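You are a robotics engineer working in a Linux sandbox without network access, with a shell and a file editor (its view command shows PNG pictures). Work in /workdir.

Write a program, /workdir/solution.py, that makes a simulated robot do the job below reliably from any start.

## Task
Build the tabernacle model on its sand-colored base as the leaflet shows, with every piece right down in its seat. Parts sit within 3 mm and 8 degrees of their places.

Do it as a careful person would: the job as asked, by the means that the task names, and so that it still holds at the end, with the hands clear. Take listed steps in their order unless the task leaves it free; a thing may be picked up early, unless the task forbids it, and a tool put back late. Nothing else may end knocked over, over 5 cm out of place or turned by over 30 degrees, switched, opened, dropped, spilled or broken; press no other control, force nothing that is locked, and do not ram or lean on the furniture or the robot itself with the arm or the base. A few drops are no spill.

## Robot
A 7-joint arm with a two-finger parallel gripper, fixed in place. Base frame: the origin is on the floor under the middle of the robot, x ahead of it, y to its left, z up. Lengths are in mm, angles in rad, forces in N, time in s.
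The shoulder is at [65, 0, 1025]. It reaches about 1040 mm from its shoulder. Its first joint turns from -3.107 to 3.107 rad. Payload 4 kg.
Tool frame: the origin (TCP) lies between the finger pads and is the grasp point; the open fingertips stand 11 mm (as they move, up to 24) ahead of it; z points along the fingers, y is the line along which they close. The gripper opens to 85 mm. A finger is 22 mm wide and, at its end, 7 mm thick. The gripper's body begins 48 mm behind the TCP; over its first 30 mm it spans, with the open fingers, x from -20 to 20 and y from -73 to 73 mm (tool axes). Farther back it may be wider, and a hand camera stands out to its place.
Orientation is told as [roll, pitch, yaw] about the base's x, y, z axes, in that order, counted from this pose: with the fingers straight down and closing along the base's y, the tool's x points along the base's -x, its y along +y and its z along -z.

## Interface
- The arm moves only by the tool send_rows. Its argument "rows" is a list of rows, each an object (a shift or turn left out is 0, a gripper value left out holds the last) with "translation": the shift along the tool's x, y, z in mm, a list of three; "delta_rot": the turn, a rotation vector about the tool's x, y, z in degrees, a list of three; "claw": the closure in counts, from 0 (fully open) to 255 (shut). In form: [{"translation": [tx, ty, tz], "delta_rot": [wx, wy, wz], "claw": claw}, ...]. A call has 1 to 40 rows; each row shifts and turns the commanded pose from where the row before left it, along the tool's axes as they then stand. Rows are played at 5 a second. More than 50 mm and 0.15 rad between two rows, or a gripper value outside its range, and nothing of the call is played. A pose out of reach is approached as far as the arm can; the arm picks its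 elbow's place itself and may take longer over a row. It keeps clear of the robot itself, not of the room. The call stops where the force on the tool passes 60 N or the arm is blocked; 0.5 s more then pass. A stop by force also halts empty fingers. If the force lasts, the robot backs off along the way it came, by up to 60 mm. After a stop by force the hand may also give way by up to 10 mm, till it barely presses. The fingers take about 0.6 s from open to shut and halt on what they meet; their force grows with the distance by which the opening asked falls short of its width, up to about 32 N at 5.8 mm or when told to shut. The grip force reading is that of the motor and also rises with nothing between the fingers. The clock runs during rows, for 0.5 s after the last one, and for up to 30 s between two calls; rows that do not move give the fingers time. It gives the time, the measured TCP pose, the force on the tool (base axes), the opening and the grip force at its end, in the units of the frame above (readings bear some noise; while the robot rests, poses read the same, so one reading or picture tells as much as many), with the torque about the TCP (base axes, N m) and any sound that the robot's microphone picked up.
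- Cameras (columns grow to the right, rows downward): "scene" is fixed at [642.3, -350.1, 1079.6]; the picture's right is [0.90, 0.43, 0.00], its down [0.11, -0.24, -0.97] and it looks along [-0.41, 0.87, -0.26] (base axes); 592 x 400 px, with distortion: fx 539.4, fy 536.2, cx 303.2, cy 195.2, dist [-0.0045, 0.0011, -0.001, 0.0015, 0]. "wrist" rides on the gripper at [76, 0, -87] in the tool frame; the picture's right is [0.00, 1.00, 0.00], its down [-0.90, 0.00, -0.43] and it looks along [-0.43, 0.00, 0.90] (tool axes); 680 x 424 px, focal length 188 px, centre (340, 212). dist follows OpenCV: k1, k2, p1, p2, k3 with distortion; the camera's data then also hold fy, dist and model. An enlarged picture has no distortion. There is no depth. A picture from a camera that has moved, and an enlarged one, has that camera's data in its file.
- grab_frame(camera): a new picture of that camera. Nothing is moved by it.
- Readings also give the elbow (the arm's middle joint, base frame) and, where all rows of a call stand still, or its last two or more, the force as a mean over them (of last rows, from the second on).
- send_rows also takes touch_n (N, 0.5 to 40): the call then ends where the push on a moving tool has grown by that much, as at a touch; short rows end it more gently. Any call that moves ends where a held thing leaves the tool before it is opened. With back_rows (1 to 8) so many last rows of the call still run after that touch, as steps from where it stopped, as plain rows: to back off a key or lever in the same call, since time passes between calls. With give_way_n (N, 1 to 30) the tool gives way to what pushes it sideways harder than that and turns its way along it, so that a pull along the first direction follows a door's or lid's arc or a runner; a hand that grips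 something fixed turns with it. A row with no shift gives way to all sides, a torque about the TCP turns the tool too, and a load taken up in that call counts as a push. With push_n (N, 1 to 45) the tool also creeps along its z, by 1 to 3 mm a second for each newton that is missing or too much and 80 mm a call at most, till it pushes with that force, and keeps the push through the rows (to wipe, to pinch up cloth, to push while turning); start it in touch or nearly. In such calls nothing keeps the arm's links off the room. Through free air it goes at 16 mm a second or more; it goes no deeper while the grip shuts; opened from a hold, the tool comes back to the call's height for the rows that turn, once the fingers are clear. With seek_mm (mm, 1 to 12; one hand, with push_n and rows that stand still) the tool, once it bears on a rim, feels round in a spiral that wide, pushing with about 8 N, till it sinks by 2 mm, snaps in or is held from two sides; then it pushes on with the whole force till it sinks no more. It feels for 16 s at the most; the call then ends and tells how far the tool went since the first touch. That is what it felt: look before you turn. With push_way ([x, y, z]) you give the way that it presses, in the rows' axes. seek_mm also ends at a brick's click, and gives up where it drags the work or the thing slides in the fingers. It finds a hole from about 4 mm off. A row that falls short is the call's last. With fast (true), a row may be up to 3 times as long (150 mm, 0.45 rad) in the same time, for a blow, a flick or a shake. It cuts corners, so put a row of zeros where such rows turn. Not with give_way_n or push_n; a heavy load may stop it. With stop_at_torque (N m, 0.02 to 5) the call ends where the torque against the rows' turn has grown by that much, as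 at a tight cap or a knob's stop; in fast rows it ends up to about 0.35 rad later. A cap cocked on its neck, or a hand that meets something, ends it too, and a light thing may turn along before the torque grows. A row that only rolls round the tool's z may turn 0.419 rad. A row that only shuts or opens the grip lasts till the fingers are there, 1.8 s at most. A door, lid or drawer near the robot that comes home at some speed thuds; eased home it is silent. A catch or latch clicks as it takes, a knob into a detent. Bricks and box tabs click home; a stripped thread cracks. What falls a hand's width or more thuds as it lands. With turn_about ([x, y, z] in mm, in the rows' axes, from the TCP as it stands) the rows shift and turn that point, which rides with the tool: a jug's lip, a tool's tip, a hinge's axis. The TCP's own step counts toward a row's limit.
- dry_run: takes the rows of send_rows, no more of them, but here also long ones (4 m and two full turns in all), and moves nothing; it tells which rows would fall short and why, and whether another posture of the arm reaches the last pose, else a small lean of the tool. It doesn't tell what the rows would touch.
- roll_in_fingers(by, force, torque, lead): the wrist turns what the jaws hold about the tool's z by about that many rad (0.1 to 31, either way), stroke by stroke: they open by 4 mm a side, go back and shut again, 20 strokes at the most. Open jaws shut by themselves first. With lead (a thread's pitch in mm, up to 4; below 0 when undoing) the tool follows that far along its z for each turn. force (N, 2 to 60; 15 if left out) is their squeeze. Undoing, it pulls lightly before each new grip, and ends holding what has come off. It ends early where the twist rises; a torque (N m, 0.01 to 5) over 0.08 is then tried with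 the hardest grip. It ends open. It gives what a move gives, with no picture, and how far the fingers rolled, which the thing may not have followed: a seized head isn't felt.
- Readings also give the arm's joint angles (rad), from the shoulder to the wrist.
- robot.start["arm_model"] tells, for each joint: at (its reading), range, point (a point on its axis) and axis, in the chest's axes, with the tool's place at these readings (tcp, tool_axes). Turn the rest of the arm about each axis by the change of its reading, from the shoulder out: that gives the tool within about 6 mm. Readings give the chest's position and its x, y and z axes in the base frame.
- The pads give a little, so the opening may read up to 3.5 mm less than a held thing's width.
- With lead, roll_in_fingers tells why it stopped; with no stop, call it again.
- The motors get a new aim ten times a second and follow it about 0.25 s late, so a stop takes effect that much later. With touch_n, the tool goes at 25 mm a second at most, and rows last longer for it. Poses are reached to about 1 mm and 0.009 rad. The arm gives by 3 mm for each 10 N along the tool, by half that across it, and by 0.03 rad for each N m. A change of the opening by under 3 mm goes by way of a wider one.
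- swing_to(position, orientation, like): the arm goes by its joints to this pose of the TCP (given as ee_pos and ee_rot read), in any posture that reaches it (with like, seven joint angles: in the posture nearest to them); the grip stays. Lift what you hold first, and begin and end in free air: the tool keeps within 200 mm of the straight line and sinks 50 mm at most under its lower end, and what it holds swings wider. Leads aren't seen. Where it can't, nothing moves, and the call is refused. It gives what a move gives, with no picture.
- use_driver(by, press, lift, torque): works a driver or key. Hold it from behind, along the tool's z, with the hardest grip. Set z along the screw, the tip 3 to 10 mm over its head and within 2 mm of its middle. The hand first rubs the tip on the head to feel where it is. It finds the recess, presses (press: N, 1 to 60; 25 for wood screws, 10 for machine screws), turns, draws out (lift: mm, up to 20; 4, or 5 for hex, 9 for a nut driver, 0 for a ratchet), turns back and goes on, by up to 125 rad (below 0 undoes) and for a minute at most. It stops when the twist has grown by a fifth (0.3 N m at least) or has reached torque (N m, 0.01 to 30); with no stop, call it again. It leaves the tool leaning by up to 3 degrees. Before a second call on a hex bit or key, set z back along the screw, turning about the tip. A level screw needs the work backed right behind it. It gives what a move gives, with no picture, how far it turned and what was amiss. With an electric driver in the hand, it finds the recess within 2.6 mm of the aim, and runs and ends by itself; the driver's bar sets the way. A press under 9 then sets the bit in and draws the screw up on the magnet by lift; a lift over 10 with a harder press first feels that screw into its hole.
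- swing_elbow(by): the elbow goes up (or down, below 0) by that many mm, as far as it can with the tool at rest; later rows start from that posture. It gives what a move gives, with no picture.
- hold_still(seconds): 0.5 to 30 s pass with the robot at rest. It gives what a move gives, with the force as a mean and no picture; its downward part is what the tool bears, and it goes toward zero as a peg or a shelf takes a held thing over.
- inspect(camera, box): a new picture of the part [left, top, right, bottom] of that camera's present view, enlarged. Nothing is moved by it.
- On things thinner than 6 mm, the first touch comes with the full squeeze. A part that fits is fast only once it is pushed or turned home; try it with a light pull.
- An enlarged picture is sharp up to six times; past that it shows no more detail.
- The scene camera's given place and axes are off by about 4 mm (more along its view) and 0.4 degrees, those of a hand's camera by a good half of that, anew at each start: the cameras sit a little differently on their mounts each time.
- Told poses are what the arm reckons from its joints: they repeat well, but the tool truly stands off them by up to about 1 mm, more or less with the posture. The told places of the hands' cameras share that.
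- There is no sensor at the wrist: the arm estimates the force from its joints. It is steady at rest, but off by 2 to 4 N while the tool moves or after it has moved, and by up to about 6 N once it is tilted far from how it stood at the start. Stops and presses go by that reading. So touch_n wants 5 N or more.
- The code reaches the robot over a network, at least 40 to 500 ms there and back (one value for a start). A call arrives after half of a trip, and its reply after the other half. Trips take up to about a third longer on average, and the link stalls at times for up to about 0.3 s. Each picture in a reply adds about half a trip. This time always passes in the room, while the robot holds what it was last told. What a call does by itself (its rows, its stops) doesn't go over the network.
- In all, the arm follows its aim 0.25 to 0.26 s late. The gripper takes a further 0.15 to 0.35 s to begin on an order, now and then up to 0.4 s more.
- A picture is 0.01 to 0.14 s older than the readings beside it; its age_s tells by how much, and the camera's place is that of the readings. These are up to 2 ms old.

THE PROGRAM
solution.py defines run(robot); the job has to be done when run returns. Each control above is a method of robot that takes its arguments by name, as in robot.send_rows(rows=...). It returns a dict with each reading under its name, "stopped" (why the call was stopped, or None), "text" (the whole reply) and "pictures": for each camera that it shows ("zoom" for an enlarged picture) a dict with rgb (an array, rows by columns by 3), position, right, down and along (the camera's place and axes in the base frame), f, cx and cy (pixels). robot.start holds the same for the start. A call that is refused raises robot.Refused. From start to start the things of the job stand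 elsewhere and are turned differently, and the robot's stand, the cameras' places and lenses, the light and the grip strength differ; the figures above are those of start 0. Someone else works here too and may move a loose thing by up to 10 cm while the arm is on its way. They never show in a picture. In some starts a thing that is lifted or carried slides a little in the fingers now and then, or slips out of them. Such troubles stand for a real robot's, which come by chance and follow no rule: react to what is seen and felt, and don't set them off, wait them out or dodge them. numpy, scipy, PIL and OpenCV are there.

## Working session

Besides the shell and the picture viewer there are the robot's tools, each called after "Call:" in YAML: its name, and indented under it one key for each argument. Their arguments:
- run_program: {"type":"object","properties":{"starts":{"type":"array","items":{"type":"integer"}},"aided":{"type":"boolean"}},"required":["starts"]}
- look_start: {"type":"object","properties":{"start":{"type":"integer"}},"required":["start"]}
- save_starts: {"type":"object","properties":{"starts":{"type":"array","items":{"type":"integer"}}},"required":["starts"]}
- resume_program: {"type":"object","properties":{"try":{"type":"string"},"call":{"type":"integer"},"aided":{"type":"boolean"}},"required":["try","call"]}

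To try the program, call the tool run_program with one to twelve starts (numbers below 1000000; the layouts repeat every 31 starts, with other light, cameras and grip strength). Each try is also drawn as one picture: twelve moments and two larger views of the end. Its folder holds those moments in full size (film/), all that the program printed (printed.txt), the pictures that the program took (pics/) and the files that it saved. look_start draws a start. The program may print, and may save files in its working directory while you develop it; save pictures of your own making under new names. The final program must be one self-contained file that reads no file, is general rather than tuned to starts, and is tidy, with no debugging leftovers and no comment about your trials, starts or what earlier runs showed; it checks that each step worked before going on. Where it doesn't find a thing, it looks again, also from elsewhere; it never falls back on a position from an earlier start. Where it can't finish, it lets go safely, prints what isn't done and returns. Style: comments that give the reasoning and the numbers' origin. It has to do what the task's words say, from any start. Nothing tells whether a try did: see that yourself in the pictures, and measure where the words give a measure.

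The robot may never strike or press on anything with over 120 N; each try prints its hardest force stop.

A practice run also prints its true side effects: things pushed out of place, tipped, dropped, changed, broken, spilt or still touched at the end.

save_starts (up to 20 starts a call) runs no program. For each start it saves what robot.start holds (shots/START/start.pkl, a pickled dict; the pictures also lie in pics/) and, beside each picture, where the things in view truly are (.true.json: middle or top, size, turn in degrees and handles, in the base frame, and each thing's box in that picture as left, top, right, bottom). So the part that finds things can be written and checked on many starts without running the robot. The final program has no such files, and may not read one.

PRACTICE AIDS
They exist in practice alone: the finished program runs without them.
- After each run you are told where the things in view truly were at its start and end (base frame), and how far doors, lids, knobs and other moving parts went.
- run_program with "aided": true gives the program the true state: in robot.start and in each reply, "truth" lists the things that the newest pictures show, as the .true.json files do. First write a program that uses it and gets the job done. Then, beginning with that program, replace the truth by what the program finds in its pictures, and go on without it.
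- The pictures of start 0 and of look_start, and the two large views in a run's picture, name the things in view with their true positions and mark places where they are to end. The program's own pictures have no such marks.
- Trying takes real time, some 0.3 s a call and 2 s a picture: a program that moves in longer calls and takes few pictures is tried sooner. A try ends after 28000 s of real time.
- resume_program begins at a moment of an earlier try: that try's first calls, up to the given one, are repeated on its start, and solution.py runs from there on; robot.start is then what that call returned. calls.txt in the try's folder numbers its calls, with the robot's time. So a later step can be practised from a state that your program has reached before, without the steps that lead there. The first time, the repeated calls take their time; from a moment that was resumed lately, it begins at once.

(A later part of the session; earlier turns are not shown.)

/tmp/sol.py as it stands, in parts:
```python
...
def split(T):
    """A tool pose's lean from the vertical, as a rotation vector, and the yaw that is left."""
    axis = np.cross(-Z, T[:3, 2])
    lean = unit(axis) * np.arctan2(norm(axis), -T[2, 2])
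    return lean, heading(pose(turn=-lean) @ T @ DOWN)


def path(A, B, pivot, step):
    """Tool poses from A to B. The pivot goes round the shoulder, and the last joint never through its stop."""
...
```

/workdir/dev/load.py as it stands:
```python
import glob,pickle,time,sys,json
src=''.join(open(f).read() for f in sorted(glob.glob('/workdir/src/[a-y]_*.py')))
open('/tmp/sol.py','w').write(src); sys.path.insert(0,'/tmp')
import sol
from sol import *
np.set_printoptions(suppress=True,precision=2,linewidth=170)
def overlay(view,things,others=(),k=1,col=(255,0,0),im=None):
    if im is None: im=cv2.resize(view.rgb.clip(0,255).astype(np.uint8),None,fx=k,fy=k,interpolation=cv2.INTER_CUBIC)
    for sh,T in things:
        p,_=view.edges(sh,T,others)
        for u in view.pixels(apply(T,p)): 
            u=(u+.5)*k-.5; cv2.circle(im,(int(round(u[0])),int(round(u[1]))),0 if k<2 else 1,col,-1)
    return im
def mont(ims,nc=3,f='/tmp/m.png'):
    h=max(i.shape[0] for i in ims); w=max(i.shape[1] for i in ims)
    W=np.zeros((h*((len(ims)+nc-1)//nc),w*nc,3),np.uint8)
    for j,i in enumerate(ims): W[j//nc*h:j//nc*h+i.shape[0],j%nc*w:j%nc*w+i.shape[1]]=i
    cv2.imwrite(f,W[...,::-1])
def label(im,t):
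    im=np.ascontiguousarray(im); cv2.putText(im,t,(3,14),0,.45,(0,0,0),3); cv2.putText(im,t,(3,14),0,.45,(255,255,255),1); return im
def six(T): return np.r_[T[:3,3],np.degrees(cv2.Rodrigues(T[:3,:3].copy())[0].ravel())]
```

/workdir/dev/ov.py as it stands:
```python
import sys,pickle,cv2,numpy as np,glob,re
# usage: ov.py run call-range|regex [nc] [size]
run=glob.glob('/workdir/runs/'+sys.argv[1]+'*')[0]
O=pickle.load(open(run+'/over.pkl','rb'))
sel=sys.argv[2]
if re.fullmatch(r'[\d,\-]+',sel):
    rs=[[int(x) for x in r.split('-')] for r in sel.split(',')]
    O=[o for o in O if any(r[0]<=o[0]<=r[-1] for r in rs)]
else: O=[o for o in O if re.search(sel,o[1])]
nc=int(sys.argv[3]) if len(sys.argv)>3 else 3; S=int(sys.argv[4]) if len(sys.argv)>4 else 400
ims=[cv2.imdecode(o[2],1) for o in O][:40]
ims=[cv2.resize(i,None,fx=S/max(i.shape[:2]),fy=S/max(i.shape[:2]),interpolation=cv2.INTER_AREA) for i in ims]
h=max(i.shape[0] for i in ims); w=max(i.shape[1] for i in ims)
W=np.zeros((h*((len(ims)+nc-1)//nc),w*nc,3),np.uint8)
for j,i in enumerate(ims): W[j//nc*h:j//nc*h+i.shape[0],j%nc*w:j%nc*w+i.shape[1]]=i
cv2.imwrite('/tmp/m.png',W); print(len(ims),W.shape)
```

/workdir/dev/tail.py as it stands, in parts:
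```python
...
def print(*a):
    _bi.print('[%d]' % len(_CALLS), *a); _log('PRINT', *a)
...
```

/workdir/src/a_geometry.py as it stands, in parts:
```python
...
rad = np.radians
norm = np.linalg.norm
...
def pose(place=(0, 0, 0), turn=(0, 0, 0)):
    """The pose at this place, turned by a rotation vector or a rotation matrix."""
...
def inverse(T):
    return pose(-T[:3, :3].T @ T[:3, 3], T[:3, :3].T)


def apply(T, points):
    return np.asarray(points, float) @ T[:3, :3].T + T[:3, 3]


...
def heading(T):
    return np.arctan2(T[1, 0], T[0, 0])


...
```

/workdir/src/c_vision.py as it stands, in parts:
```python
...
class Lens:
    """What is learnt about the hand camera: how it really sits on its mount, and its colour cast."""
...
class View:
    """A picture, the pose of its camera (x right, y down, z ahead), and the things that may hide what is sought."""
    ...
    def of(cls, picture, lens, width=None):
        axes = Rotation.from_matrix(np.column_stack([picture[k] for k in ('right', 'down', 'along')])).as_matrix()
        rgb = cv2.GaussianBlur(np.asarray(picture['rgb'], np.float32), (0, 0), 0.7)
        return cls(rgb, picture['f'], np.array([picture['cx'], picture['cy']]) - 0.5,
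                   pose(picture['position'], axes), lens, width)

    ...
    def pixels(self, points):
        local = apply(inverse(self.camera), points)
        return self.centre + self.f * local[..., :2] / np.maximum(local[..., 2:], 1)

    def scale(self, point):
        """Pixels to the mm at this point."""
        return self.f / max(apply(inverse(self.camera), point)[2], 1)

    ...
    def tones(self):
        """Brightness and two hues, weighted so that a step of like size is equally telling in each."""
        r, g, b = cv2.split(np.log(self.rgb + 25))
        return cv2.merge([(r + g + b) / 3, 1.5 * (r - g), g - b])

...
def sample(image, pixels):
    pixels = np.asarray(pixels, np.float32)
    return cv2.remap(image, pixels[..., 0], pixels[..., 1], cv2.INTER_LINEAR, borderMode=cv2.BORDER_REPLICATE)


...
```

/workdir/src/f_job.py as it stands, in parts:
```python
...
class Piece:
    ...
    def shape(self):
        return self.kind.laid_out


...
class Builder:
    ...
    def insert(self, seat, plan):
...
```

```bash
cd /workdir; cat > dev/lg.sh <<'E'
#!/bin/bash
# lg.sh run from to
awk -v a=$2 -v b=$3 '{n=substr($1,2)+0; if (n>=a && n<=b) print}' /workdir/runs/$1*/log.txt | sed 's/send_rows/sr/; s/the force on the tool changed.*/touch/; s/  */ /g; s/\[ /[/g; s/ \]/]/g; s/ t[0-9]\.[0-9]$//' | grep -v "${4:-XXXX}" | cut -c1-150
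E
chmod +x dev/lg.sh; dev/lg.sh 011_start0 355 410 " base 0.[89]"
```

```text
[355] base 0.68 395 [-0.44 0.08 0.13 0.08 0.06 0.07]
[355] misfit [0.31 1.03 0.24] [0.03 -0.33 1.03]
[355] CHECK long wall True
[355] PLAN long wall cost 0.4 w6.7 tilt 0 slide 0 lean 0.0/0.0 t0.0 rt954 [144.23 660.46 745.43]
[356] sr 10 {} [144.9, 661.1, 886.0] F [1.1, -0.2, -1.2] w 18.8 q7 0.899 
[357] match long wall 0.67 [151.56 650.87 745.34 0.72 -0.04 -45.04] moved [7.32 -9.59]
[358] sr 2 {} [150.8, 650.0, 877.5] F [-1.0, 0.7, -2.1] w 18.8 q7 0.911 
[359] sr 13 {'touch_n': 9} [150.8, 649.9, 830.2] F [-0.5, -1.3, -0.9] w 18.8 q7 0.923 
[360] sr 3 {} [150.9, 649.9, 830.4] F [-0.6, -1.0, -1.1] w 6.9 q7 0.923 
[361] sr 4 {'touch_n': 20} [151.1, 650.4, 846.4] F [-0.2, -1.4, -2.3] w 6.9 q7 0.922 
[361] TRUE long wall [144. 659. 800.] -45.0 tilt 1
[362] sr 32 {} [381.1, 535.5, 937.2] F [-0.4, -0.8, -1.9] w 6.9 q7 -1.485 
[362] TRUE long wall [390. 528. 891.] 141.0 tilt 0
[363] held long wall 0.72 253 dfoot [0.1 0.64 -0.09] drot [-0.27 0.12 0.11]
[363] base 0.63 366 [1.78 0.84 0.77 -0.2 -0.07 0.14]
[364] sr 2 {} [386.6, 532.2, 937.3] F [-0.2, -0.3, -1.7] w 6.9 q7 -1.475 
[364] TRUE long wall [395. 525. 891.] 141.0 tilt 0
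[365] sr 21 {'touch_n': 9} [385.7, 532.9, 847.5] F [0.3, 0.2, -1.8] w 6.9 q7 -1.433 
[365] TRUE long wall [395. 526. 801.] 141.0 tilt 0
[366] held long wall 0.76 254 dfoot [0.31 0.15 0.06] drot [-0.19 0.29 -0.11]
[366] base 0.54 303 [-0.58 -0.46 -0.07 0.08 0.04 -0.08]
[366] misfit [3.19 14.99 0.39] [3.19 0.31 14.99]
[367] sr 4 {} [383.4, 533.6, 845.3] F [-0.7, 0.0, -1.6] w 6.9 q7 -1.429 
[367] TRUE long wall [392. 527. 799.] 140.0 tilt 1
[368] sr 11 {'touch_n': 12} [382.0, 535.7, 841.1] F [0.3, -0.7, -0.3] w 6.9 q7 -1.436 stopped in row 9: touch
[368] TRUE long wall [391. 528. 795.] 141.0 tilt 1
[369] held long wall 0.82 224 dfoot [-20.31 0.11 -7.21] drot [0.1 -15.16 -0.25]
[369] base 0.57 292 [-0.18 0.09 -0.32 0.07 0. 0.]
[369] misfit [22.25 16.49 15.15] [-23.55 0.55 16.49]
[370] sr 17 {} [384.2, 533.5, 840.7] F [-1.8, -0.8, -1.4] w 6.9 q7 -1.602 
[370] TRUE long wall [402. 519. 800.] 140.0 tilt 16
[371] sr 11 {'touch_n': 12} [383.5, 533.4, 835.6] F [-1.7, -1.0, -0.5] w 7.3 q7 -1.606 stopped in row 8: touch
[371] TRUE long wall [402. 519. 794.] 140.0 tilt 16
[372] held long wall 0.82 225 dfoot [0.07 -0.11 0.07] drot [0. -0.01 -0.08]
[372] base 0.55 256 [0.57 0.05 0.18 -0.04 0.1 -0.04]
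[372] misfit [0.55 7.57 0.24] [-0.54 -0.03 7.57]
[373] sr 5 {} [383.5, 533.7, 842.4] F [-0.3, -1.0, -2.2] w 6.9 q7 -1.607 
[374] held long wall 0.84 226 dfoot [-0.05 -0.04 0.03] drot [-0. -0.01 0.02]
[374] base 0.57 258 [-0.26 0.14 0.16 -0.06 0.11 0.03]
[374] misfit [0.77 14.19 0.16] [-0.77 -0. 14.19]
[375] sr 3 {} [384.2, 533.3, 840.9] F [-0.8, 0.7, -1.8] w 6.9 q7 -1.604 
[376] sr 11 {'touch_n': 12} [385.2, 533.1, 835.6] F [-0.9, -1.3, -1.5] w 7.3 q7 -1.614 stopped in row 9: touch
[377] held long wall 0.81 225 dfoot [-0. 0.07 0.03] drot [0.02 -0.03 -0.12]
[377] base 0.57 249 [0.11 -0.16 0.07 -0.03 0.15 -0.07]
[377] misfit [0.66 7.47 0.37] [0.64 -0.24 7.47]
[378] sr 5 {} [384.9, 533.3, 842.2] F [-1.3, -0.9, -4.2] w 6.9 q7 -1.613 
[379] held long wall 0.79 225 dfoot [0.2 0.07 0.73] drot [0.02 0.21 -0.1]
[379] base 0.58 258 [0.19 0.28 0.24 -0.07 0.15 -0.]
[379] misfit [1.07 13.1 0.5] [1.05 -0.35 13.1]
[380] sr 3 {} [384.3, 533.4, 842.3] F [-0.5, -2.4, -1.3] w 6.9 q7 -1.613 
[381] sr 11 {'touch_n': 12} [384.0, 533.9, 835.5] F [-0.5, -0.9, -0.2] w 7.3 q7 -1.611 stopped in row 10: touch
[382] held long wall 0.77 224 dfoot [0.01 -0.07 -0.03] drot [0.02 0. -0.09]
[382] base 0.56 251 [-0.06 -0.25 -0.02 -0.03 0.12 0.06]
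[382] misfit [0.52 6.8 0.21] [-0.52 0. 6.8]
[383] sr 6 {} [383.5, 534.2, 842.9] F [-0.1, 1.9, -3.2] w 6.9 q7 -1.611 
[383] PRINT long wall: it won't go down into its seat
[384] sr 13 {'touch_n': 7} [384.0, 533.6, 835.5] F [-0.8, -0.2, -0.8] w 7.3 q7 -1.613 stopped in row 5: touch
[385] sr 3 {} [385.0, 534.1, 835.4] F [0.3, 0.1, -2.8] w 16.8 q7 -1.613 
[386] sr 6 {} [384.5, 534.3, 877.4] F [0.4, 0.7, -3.0] w 16.8 q7 -1.613 
[386] PLAN long wall cost 0.4 w6.7 tilt 0 slide 0 lean 0.0/0.0 t0.0 rt1082 [174.09 690. 745.48]
[387] sr 30 {} [174.4, 690.1, 884.9] F [0.6, -0.7, -0.6] w 18.8 q7 0.942 
[388] match long wall 0.68 [180.3 678.68 745.82 -0.84 0.47 -46.22] moved [6.21 -11.32]
[389] sr 2 {} [181.1, 679.5, 878.4] F [0.7, 1.3, -0.9] w 18.8 q7 0.944 
[390] sr 13 {'touch_n': 9} [181.2, 679.1, 831.5] F [0.1, -0.4, -0.3] w 18.8 q7 0.958 
[391] sr 3 {} [181.4, 679.2, 831.4] F [0.4, 0.1, -0.3] w 6.9 q7 0.958 
[392] sr 4 {'touch_n': 20} [181.1, 679.1, 847.8] F [0.4, -1.6, -1.2] w 6.9 q7 0.958 
[392] TRUE long wall [173. 687. 800.] -46.0 tilt 0
[393] sr 32 {} [382.8, 535.0, 936.3] F [0.1, 0.3, -2.2] w 6.9 q7 -1.524 
[393] TRUE long wall [392. 527. 889.] 140.0 tilt 1
[394] held long wall 0.63 266 dfoot [0.06 -0.06 -0.01] drot [0.16 0.04 -0.25]
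[394] base 0.61 385 [0.08 -0.1 0.69 -0.11 0.04 0.03]
[395] sr 2 {} [385.9, 531.7, 936.1] F [0.1, 0.0, -1.6] w 6.9 q7 -1.51 
[396] sr 21 {'touch_n': 9} [386.6, 532.3, 917.5] F [-0.3, -0.9, 0.6] w 6.9 q7 -1.508 stopped in row 7: touch
[396] TRUE long wall [408. 513. 796.] 141.0 tilt 3
[396] TRUE long wall [397. 523. 871.] 140.0 tilt 3
[396] PRINT long wall: the arm didn't arrive (stopped in row 7: touch
[397] sr 13 {'touch_n': 7} [386.6, 532.9, 917.5] F [-0.3, -1.2, -1.3] w 6.9 q7 -1.51 stopped in row 4: touch
[398] sr 3 {} [385.8, 532.0, 917.3] F [0.0, -0.3, -1.5] w 16.8 q7 -1.508 
[398] TRUE long wall [376. 540. 863.] 140.0 tilt 15
[399] sr 4 {} [385.8, 532.0, 917.3] F [-0.5, -1.1, -1.9] w 16.8 q7 -1.508 
[399] PLAN long wall cost 1.5 w6.7 tilt 10 slide -7 lean 0.0/0.0 t0.2 rt1121 [203.95 719.54 745.52]
[400] sr 30 {} [201.4, 722.6, 887.2] F [-0.7, -1.8, -1.6] w 18.8 q7 1.019 
[400] TRUE long wall [325. 667. 751.] 51.0 tilt 90
[401] match long wall 0.60 [203.21 717.29 745.26 0.01 0.18 -45.86] moved [-0.73 -2.25]
[402] sr 2 {} [200.2, 720.2, 878.1] F [0.0, -1.0, 0.6] w 18.8 q7 1.012 
[403] sr 13 {'touch_n': 9} [201.1, 719.7, 831.7] F [0.7, -0.8, 0.2] w 18.8 q7 1.026 
[404] sr 3 {} [201.2, 719.8, 831.8] F [0.5, -1.2, 0.6] w 6.9 q7 1.026 
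[405] sr 4 {'touch_n': 20} [201.1, 720.1, 847.1] F [0.4, -0.8, -2.2] w 6.9 q7 1.021 
[405] TRUE long wall [204. 717. 799.] -46.0 tilt 0
[406] sr 12 {} [242.5, 530.1, 936.7] F [1.4, 0.0, -0.5] w 6.9 q7 1.297 
[406] TRUE long wall [246. 527. 889.] -40.0 tilt 0
[407] held long wall 0.85 253 dfoot [-7.94 0.17 1.43] drot [-0.06 -5.49 -0.21]
[407] base 0.63 223 [-1.36 -1.24 -0.29 0.06 -0.01 0.04]
[408] sr 2 {} [240.9, 527.6, 937.4] F [1.0, -1.1, -0.8] w 6.9 q7 1.375 
[408] TRUE long wall [240. 528. 889.] -40.0 tilt 5
[409] sr 21 {'touch_n': 9} [239.4, 527.7, 851.5] F [0.5, -0.4, -0.7] w 6.9 q7 1.426 
[409] TRUE long wall [239. 528. 804.] -40.0 tilt 5
[410] held long wall 0.85 235 dfoot [-0.23 0.53 -0.08] drot [-0.26 -0.11 0.38]
[410] base 0.44 182 [0.6 0.65 -0.38 -0.01 -0.02 0.02]
[410] base 0.44 182 [0.6 0.65 -0.39 -0.01 -0.02 0.02]
[410] PRINT long wall: the base isn't where it was
```

View /workdir/runs/011_start4/film.png

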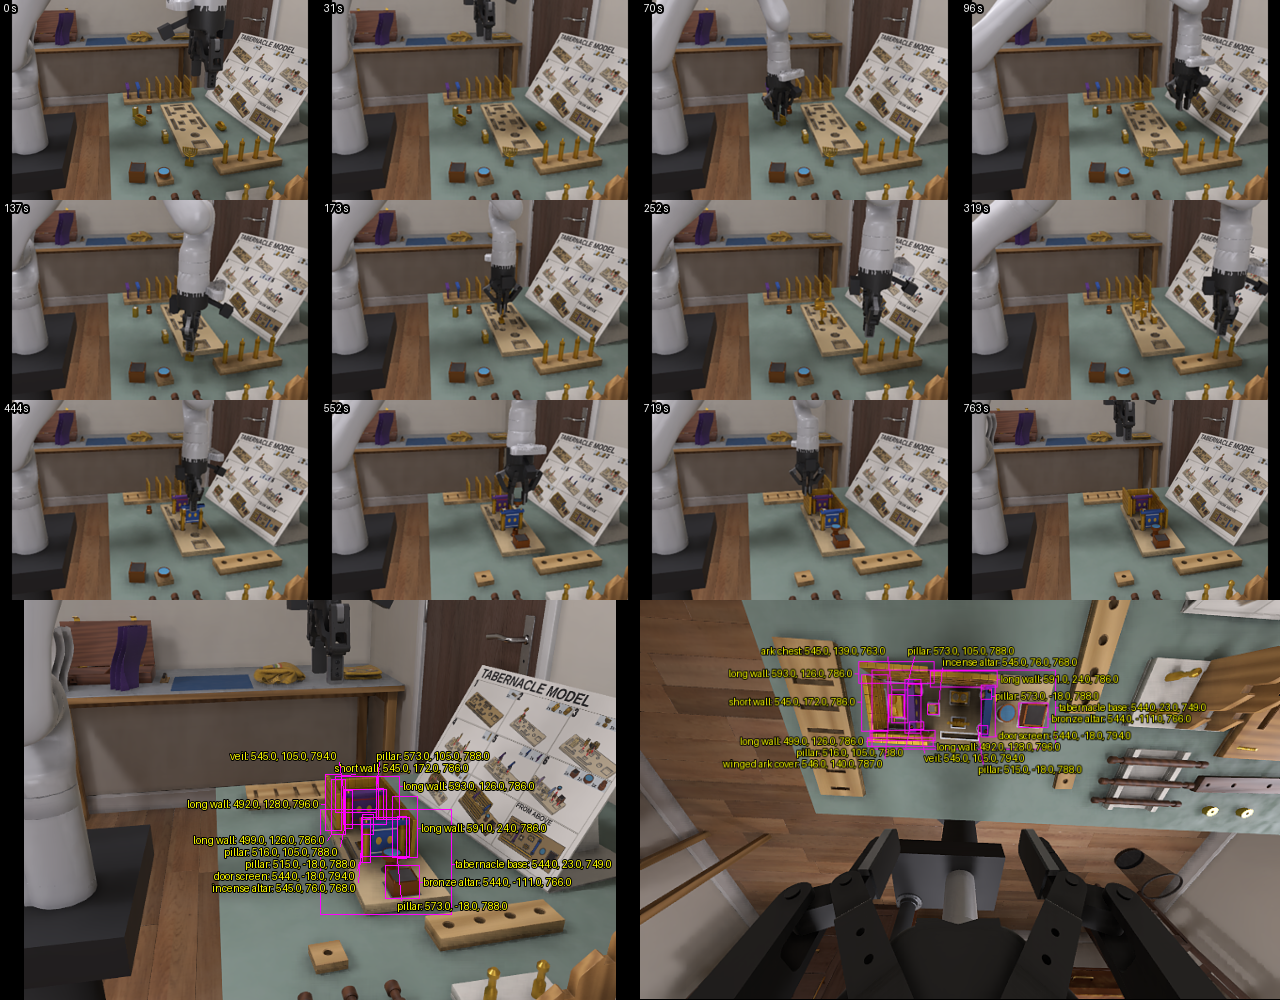

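```bash
cd /workdir && python dev/ov.py 011_start0 357,363,366,369,372,388,394,407,410 3; ls runs | grep 011; tail -5 runs/011_start2/log.txt | cut -c1-200; tail -3 runs/011_start2/calls.txt | cut -c1-200; ls runs/011_start7 | head; ls -la --time-style=full-iso runs/011_start*/film.png
```

```text
9 (1077, 1200, 3)
011_start0
011_start2
011_start3
011_start4
011_start6
011_start7
[619]   match long wall 0.47 [306.06 586.89 746.58   0.67   0.83 119.42] moved [-19.01   0.03] t0.7
[620]   match long wall 0.47 [306.07 587.02 746.58   0.59   0.79 119.39] moved [-27.44   4.89] t0.6
[621]   match long wall 0.47 [306.06 586.93 746.58   0.64   0.82 119.39] moved [-33.39   8.46] t0.6
[622]   match long wall 0.47 [305.97 587.02 746.57   0.59   0.88 119.35] moved [-20.35   0.71] t0.5
[623]   match long wall 0.47 [306.   586.96 746.57   0.61   0.88 119.36] moved [-28.77   5.37] t0.6
622 1165.8 s inspect
623 1166.8 s inspect
624 1170.6 s inspect
log.txt
pics
printed.txt
solution.py
-rw-r--r-- 1 agent agent 1546843 1970-01-01 00:00:00.000000000 +0000 runs/011_start0/film.png
-rw-r--r-- 1 agent agent 1619403 1970-01-01 00:00:00.000000000 +0000 runs/011_start2/film.png
-rw-r--r-- 1 agent agent 1594779 1970-01-01 00:00:00.000000000 +0000 runs/011_start3/film.png
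-rw-r--r-- 1 agent agent 1547532 1970-01-01 00:00:00.000000000 +0000 runs/011_start4/film.png
-rw-r--r-- 1 agent agent 1588320 1970-01-01 00:00:00.000000000 +0000 runs/011_start6/film.png
```

View /tmp/m.png

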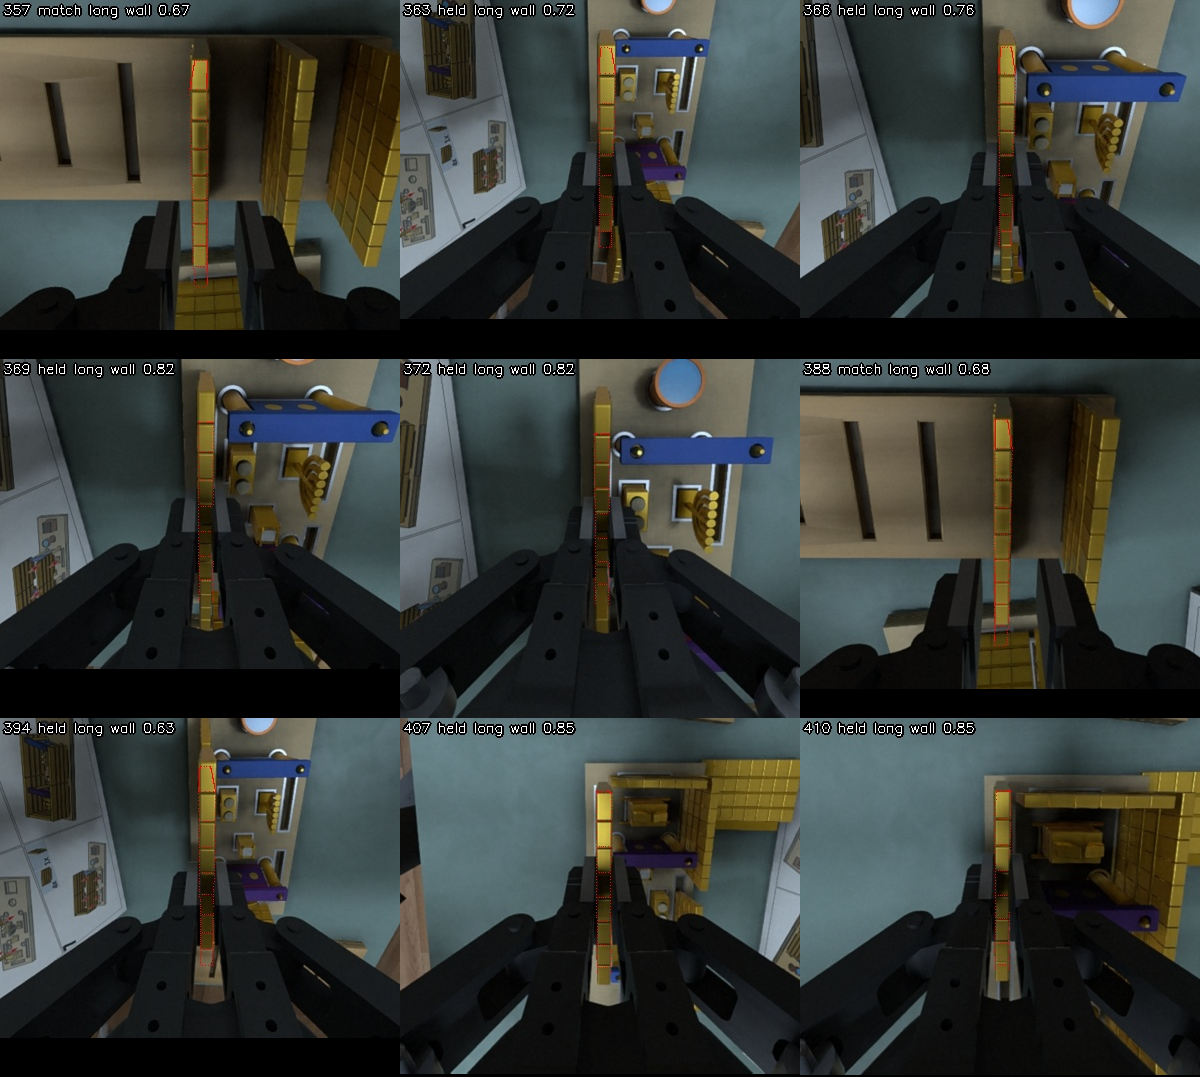

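```bash
cd /workdir && cat >> dev/load.py <<'E'
import re
class Run:
    def __init__(s,name):
        s.dir=glob.glob('/workdir/runs/'+name)[0]
        s.start,s.calls=pickle.load(open(s.dir+'/calls.pkl','rb'))
        files=sorted(glob.glob(s.dir+'/pics/*_zoom.png'),key=lambda f:int(f.split('/')[-1].split('_')[0]))
        idx=[i+1 for i,c in enumerate(s.calls) if c[0]=='inspect']
        s.file=dict(zip(idx,files)); s.log=open(s.dir+'/log.txt').read()
        v=[float(x) for x in re.findall(r'-?\d+\.?\d*(?:e-?\d+)?',re.search(r'CAL (.*)',s.log).group(1))]
        s.lens=Lens(pose(v[:3],rad(v[3:6])),np.array(v[13:15])); s.base=pose(v[6:9],rad(v[9:12]))
    def view(s,n):
        r=s.calls[n-1][2]; p=dict(r['pictures']['zoom']); p['rgb']=cv2.imread(s.file[n])[...,::-1]
        w=[c[2]['gripper_width'] for c in s.calls[:n] if 'gripper_width' in c[2]][-1]
        return View.of(p,s.lens,w)
    def truth(s,n,name):
        for k in range(n,0,-1):
            t=s.calls[k-1][2].get('truth')
            if t: return [x for x in t if x['name']==name]
def true_pose(t,shape):
    return pose(np.array(t['centre'])-Z*shape.high[2]/2,Z*rad(t['yaw']))
E
cat > /tmp/t.py <<'E'
import sys; sys.path.insert(0,'/workdir/dev')
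from load import *
r=Run('011_start0'); print(len(r.file), r.file[407])
ims=[]
for n in (357,407):
    v=r.view(n); im=cv2.resize(cv2.imread(r.file[n])[...,::-1],None,fx=2.5,fy=2.5,interpolation=cv2.INTER_CUBIC); print(v.f,im.shape)
    im=(255*(im/255.)**.6).astype(np.uint8)
    ims.append(im[:,550:1150] if n==407 else im[:,550:1250])
mont(ims,2)
E
python /tmp/t.py; tail -3 runs/011_start7/log.txt | cut -c1-200; cat runs/011_start7/printed.txt | head -20; dev/lg.sh 011_start2 396 624 " match\| base\| sr\|held\|misfit" | tail -30
```

```text
158 /workdir/runs/011_start0/pics/457_zoom.png
485.4 (1060, 1700, 3)
313.7 (1060, 1700, 3)
[1032]   match long wall 0.42 [599.17 579.9  745.94  -0.4   -1.25 139.34] moved [-3.47 13.38] t0.6
[1033]   match long wall 0.43 [599.38 579.8  745.92  -0.5   -1.25 139.31] moved [-12.67  22.56] t5.8
[1034]   match long wall 0.41 [583.98 559.57 745.96   0.04  -0.04 170.51] moved [  9.73 -26.78] t23.3
[157] pillar: it doesn't sit right after the release
[170] pillar: the arm didn't arrive (stopped in row 9: the force on the tool changed by as much as was asked; the commanded pose now lies on the row's line, as far along as the tool got)
[207] pillar: it doesn't sit right after the release
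[331] pillar: it wasn't where it had been
[440] pillar: it wasn't where it had been
[587] long wall: it doesn't sit right after the release
[599] long wall: the arm didn't arrive (stopped in row 10: the force on the tool changed by as much as was asked; the commanded pose now lies on the row's line, as far along as the tool got)
[396] TRUE long wall [321. 506. 873.] 134.0 tilt 1
[396] PRINT long wall: the arm didn't arrive (stopped in row 6: touch
[398] TRUE long wall [301. 524. 863.] 134.0 tilt 10
[399] PLAN long wall cost 2.2 w6.7 tilt 20 slide 7 lean 0.0/0.0 t0.2 rt1159 [174.17 764.7 746.17]
[400] TRUE long wall [323. 501. 792.] 134.0 tilt 11
[400] TRUE long wall [336. 608. 743.] 119.0 tilt 90
[405] TRUE long wall [175. 765. 800.] -46.0 tilt 0
[406] TRUE long wall [181. 518. 890.] 134.0 tilt 1
[408] TRUE long wall [178. 518. 890.] 134.0 tilt 1
[409] TRUE long wall [179. 517. 800.] 134.0 tilt 1
[411] TRUE long wall [182. 521. 798.] 134.0 tilt 1
[412] TRUE long wall [181. 520. 786.] 134.0 tilt 1
[416] CHECK long wall True
```

View /tmp/m.png

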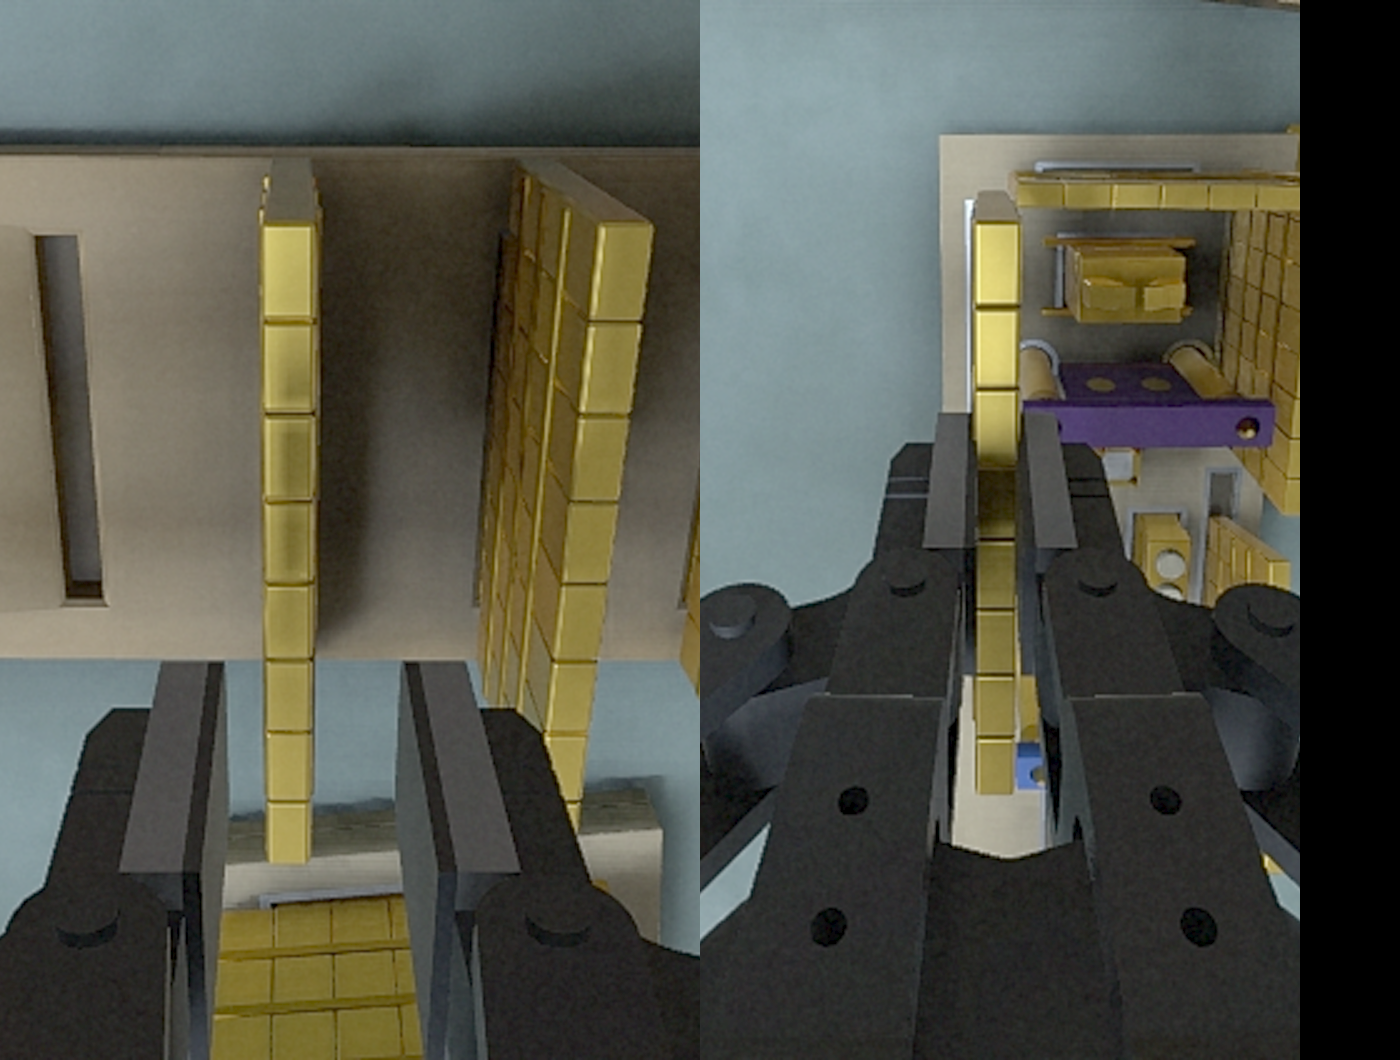

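```bash
cd /workdir && cat > /tmp/t.py <<'E'
import sys; sys.path.insert(0,'/workdir/dev')
from load import *
from scipy.signal import find_peaks
for name in ('011_start0','011_start4','011_start6'):
  r=Run(name)
  for m in re.finditer(r'\[(\d+)\]   match (\w+) wall ([\d.]+) \[([^\]]*)\]',r.log):
    n=int(m.group(1)); s=np.array(m.group(4).split(),float); T=pose(s[:3],rad(s[3:]))
    if n not in r.file: continue
    v=r.view(n); tr=r.truth(n,m.group(2)+' wall')
    if not tr: continue
    t=min(tr,key=lambda t:norm(np.array(t['centre'])-T[:3,3])); 
    T=pose((*T[:2,3],T[2,3]),Z*heading(T)); cx=apply(inverse(T),t['centre'])[0]
    xs=np.arange(-70,70,.05); P=apply(T,np.c_[xs+cx,0*xs,0*xs+76])
    L=np.mean([sample(v.tones[...,0].copy(),v.pixels(P+T[:3,1]*y)[None])[0] for y in (-1,0,1)],axis=0)
    pk,pr=find_peaks(-L,prominence=.12,width=(2,30))
    print(n,m.group(2),m.group(3),'off %.1f'%-cx,'z %.1f'%T[2,3],np.round(xs[pk],1),np.round(pr['prominences'],1),'sc %.1f'%v.scale(P[1400]))
E
python /tmp/t.py 2>&1 | head -30; for s in 0 2 3 4 6 7; do echo == $s; grep -a "PRINT" runs/011_start$s/log.txt | cut -c1-90 | head -12 >/dev/null; done; dev/lg.sh 011_start0 49 80 " base 0.[89]"
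```

```text
313 short 0.74 off -0.3 z 745.3 [-26.3 -13.7  -0.6  12.3  25.3] [0.6 0.6 0.6 0.8 0.7] sc 3.2
340 long 0.70 off -0.2 z 745.3 [-37.2 -25.1 -12.9  -0.4  12.1  24.5  36.7] [0.4 0.7 0.5 0.4 0.6 0.5 0.5] sc 2.8
357 long 0.67 off 10.4 z 745.3 [-38.4 -26.3  -1.3  11.2  23.6  36.   56. ] [0.6 0.5 0.4 0.4 0.3 0.4 0.6] sc 2.8
388 long 0.68 off 11.1 z 745.8 [-38.3 -26.  -13.5  -1.   11.1  23.6  35.9  52.9] [0.7 0.8 0.4 0.5 0.3 0.4 0.4 0.6] sc 2.8
401 long 0.60 off -0.8 z 745.3 [-50.9 -38.4 -13.3  -1.   11.3  23.6  36.3] [0.2 0.8 0.5 0.7 0.5 0.5 0.4] sc 2.8
416 long 0.48 off 4.5 z 745.6 [-34.3 -21.3  -8.3   4.6  17.5  30.6  43.6  56.5] [0.5 0.5 0.6 0.6 0.6 0.6 0.6 0.2] sc 2.5
417 long 0.32 off -16.1 z 745.6 [-29.4 -16.1  -3.2  46.3] [0.6 0.3 0.2 0.2] sc 2.4
417 long 0.46 off 4.4 z 745.6 [-34.2] [0.5] sc 2.1
418 long 0.51 off -22.8 z 745.5 [-53.2 -42.8 -32.3 -21.8 -11. ] [0.4 0.6 0.7 0.7 0.7] sc 3.0
419 long 0.54 off -24.3 z 745.5 [-53.6 -43.3 -32.7 -22.1 -11.3] [0.4 0.5 0.6 0.5 0.4] sc 3.1
423 long 0.36 off 5.7 z 745.5 [] [] sc 2.8
427 long 0.39 off 9.6 z 745.6 [33.] [0.2] sc 3.0
430 long 0.34 off -3.4 z 745.5 [-28.1 -18.1  -8.1   1.9  12.3  22.5  32.6] [0.7 0.6 0.7 0.6 0.6 0.5 0.3] sc 2.5
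430 long 0.33 off -6.1 z 745.5 [-28.2 -18.2  -8.2   2.1  12.2  22.5  32.8] [0.7 0.6 0.7 0.6 0.7 0.6 0.3] sc 2.5
430 long 0.33 off -3.9 z 745.4 [-28.1 -18.1  -8.1   2.1  12.3  22.5  32.9] [0.7 0.6 0.7 0.6 0.7 0.6 0.3] sc 2.5
430 long 0.34 off -2.1 z 745.5 [-28.1 -18.1  -8.1   1.9  12.3  22.5  32.7] [0.7 0.6 0.7 0.6 0.6 0.5 0.3] sc 2.5
430 long 0.34 off -5.1 z 745.5 [-28.1 -18.1  -8.2   1.9  12.2  22.5  32.5] [0.7 0.6 0.7 0.6 0.6 0.5 0.3] sc 2.5
430 long 0.34 off -2.1 z 745.5 [-28.1 -18.1  -8.1   1.9  12.3  22.5  32.6] [0.7 0.6 0.7 0.6 0.6 0.5 0.3] sc 2.5
430 long 0.33 off -6.1 z 745.5 [-28.1 -18.1  -8.1   2.1  12.2  22.5  32.8] [0.7 0.6 0.7 0.6 0.7 0.6 0.3] sc 2.5
430 long 0.33 off -6.1 z 745.5 [-28.1 -18.1  -8.2   2.1  12.2  22.5  32.8] [0.7 0.6 0.7 0.6 0.7 0.6 0.3] sc 2.5
430 long 0.34 off -5.2 z 745.5 [-28.1 -18.1  -8.2   1.9  12.2  22.5  32.5] [0.7 0.6 0.7 0.6 0.6 0.5 0.3] sc 2.5
430 long 0.34 off -5.2 z 745.5 [-28.1 -18.1  -8.2   1.9  12.2  22.5  32.5] [0.7 0.6 0.7 0.6 0.6 0.5 0.3] sc 2.5
430 long 0.34 off -3.6 z 745.5 [-28.1 -18.1  -8.1   2.   12.3  22.5  32.7] [0.7 0.6 0.7 0.6 0.6 0.5 0.3] sc 2.5
430 long 0.33 off -6.1 z 745.5 [-28.1 -18.1  -8.1   2.   12.2  22.5  32.7] [0.7 0.6 0.7 0.6 0.6 0.6 0.3] sc 2.5
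430 long 0.34 off -2.1 z 745.5 [-28.1 -18.1  -8.2   1.9  12.2  22.5  32.6] [0.7 0.6 0.7 0.6 0.6 0.5 0.3] sc 2.5
430 long 0.33 off -6.1 z 745.5 [-28.1 -18.1  -8.1   2.1  12.2  22.5  32.8] [0.7 0.6 0.7 0.6 0.7 0.6 0.3] sc 2.5
430 long 0.33 off -6.1 z 745.5 [-28.1 -18.1  -8.1   2.1  12.2  22.5  32.8] [0.7 0.6 0.7 0.6 0.7 0.6 0.3] sc 2.5
430 long 0.33 off -6.1 z 745.5 [-28.1 -18.1  -8.2   2.   12.2  22.5  32.7] [0.7 0.6 0.7 0.6 0.6 0.5 0.3] sc 2.5
431 long 0.35 off -5.1 z 745.5 [-28.1 -18.2  -8.2   1.9  12.2  22.5  32.8] [0.7 0.6 0.7 0.6 0.6 0.4 0.4] sc 2.5
431 long 0.34 off -4.0 z 745.4 [-28.1 -18.1  -8.1   1.9  12.3  22.5  32.9] [0.7 0.6 0.7 0.6 0.6 0.4 0.4] sc 2.5
== 0
== 2
== 3
== 4
== 6
== 7
[49] sr 21 {'touch_n': 9} [264.2, 570.6, 807.2] F [-1.2, -0.7, -0.1] w 22.1 q7 -0.131 
[49] TRUE ark chest [265. 571. 780.] 140.0 tilt 1
[50] held ark chest 0.85 230 dfoot [0.03 -0.01 -0.02] drot [0.04 0.04 -0.09]
[50] misfit [0.93 15.31 0.22] [-0.76 -0.5 15.31]
[51] sr 3 {} [263.8, 571.6, 804.8] F [-0.2, -0.8, -0.6] w 22.1 q7 -0.147 
[51] TRUE ark chest [264. 572. 777.] 140.0 tilt 1
[52] sr 11 {'touch_n': 12} [264.4, 571.2, 798.9] F [-0.8, -2.1, -0.2] w 22.1 q7 -0.14 stopped in row 8: touch
[52] TRUE ark chest [265. 572. 771.] 140.0 tilt 1
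[53] held ark chest 0.82 203 dfoot [-0.03 0.06 -0.02] drot [0.05 -0.02 -0.09]
[53] misfit [0.3 6.88 0.14] [-0.1 -0.28 6.88]
[54] sr 6 {} [264.4, 571.3, 806.8] F [-0.2, -0.1, -1.8] w 22.1 q7 -0.141 
[55] held ark chest 0.85 230 dfoot [0.08 -0.04 0.04] drot [0.07 0.08 -0.02]
[55] misfit [0.16 14.5 0.27] [-0.02 -0.14 14.5]
[56] sr 3 {} [263.9, 572.4, 805.4] F [0.0, -0.3, -1.4] w 22.1 q7 -0.143 
[57] sr 11 {'touch_n': 12} [264.0, 571.3, 798.2] F [-0.4, -0.9, -2.2] w 22.1 q7 -0.14 stopped in row 9: touch
[58] held ark chest 0.85 203 dfoot [-0.04 0.01 -0.05] drot [0.05 -0.03 -0.03]
[58] misfit [0.38 6.31 0.04] [-0.37 -0.06 6.31]
[59] sr 6 {} [264.3, 571.6, 807.4] F [1.2, -0.2, -1.5] w 22.1 q7 -0.141 
[60] held ark chest 0.86 229 dfoot [0.06 -0.03 0.03] drot [0.08 0.07 -0.03]
[60] misfit [0.18 15.26 0.18] [0.07 -0.16 15.26]
[61] sr 3 {} [263.6, 572.3, 804.9] F [-0.6, -0.7, 0.6] w 22.1 q7 -0.15 
[62] sr 11 {'touch_n': 12} [264.3, 571.3, 798.7] F [-0.5, -1.3, -2.0] w 22.1 q7 -0.15 stopped in row 9: touch
[63] held ark chest 0.83 202 dfoot [-0.02 0.02 -0.03] drot [0.03 -0.02 -0.01]
[63] misfit [0.23 6.91 0.12] [-0.14 -0.17 6.91]
[64] sr 6 {} [264.2, 571.6, 806.9] F [0.0, 0.4, -1.8] w 22.1 q7 -0.154 
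[65] held ark chest 0.86 229 dfoot [0.06 -0.04 0.02] drot [0.06 0.06 0.01]
[65] misfit [0.11 14.74 0.24] [0.11 -0.04 14.74]
[66] sr 3 {} [264.4, 571.8, 805.3] F [0.8, 0.0, -0.5] w 22.1 q7 -0.154 
[67] sr 11 {'touch_n': 12} [263.9, 572.1, 799.0] F [-0.2, -1.1, 1.0] w 22.1 q7 -0.152 stopped in row 8: touch
[67] PRINT ark chest: it won't go down into its seat
[68] sr 13 {'touch_n': 7} [263.9, 572.1, 799.1] F [0.6, -0.7, -0.8] w 22.1 q7 -0.152 stopped in row 3: touch
[69] sr 3 {} [263.9, 572.1, 799.1] F [0.4, -0.4, -1.3] w 32.0 q7 -0.152 
[69] TRUE ark chest [263. 570. 767.] 141.0 tilt 14
[70] sr 9 {} [264.6, 572.0, 875.1] F [0.1, 1.0, -1.2] w 32.0 q7 -0.18 
[71] sr 11 {} [304.8, 429.4, 1050.9] F [0.2, -1.3, -1.0] w 85.1 q7 0.136 
[73] match ark chest 0.65 [258.37 569.66 739.56 0.07 -0.08 54.51] moved [-0.44 -4.61]
[73] FOUND ark chest [258.37 569.66 739.56] 54.5
[73] PLAN ark chest cost 4.1 w22 tilt 0 slide 0 lean 0.0/0.0 t0.2 rt195 [258.37 569.66 739.56]
[74] sr 13 {} [259.1, 568.5, 838.6] F [0.0, 1.6, -0.6] w 34.3 q7 -0.103 
[75] match ark chest 0.64 [259.2 566.26 739.66 -0.11 0.14 -128.95] moved [0.83 -3.4]
[76] sr 2 {} [259.8, 566.3, 830.9] F [-0.6, 0.0, -1.7] w 34.3 q7 -0.152 
[77] sr 13 {'touch_n': 9} [258.6, 566.5, 783.5] F [1.2, -0.6, 0.5] w 34.3 q7 -0.127 
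[78] sr 3 {} [259.1, 566.2, 783.9] F [2.4, -1.6, 0.1] w 28.1 q7 -0.127 
[78] PRINT ark chest: the fingers closed to 28.1 mm instead of 22
[79] sr 3 {} [258.7, 566.4, 783.9] F [0.2, -0.1, -0.6] w 38.0 q7 -0.129 
[80] sr 10 {} [259.4, 565.5, 875.5] F [-0.6, -0.6, -1.2] w 38.0 q7 -0.161 
[80] PLAN ark cover cost 0.2 w8 tilt 0 slide 0 lean 0.0/0.0 t0.1 rt208 [149.38 435.87 739.3]
```

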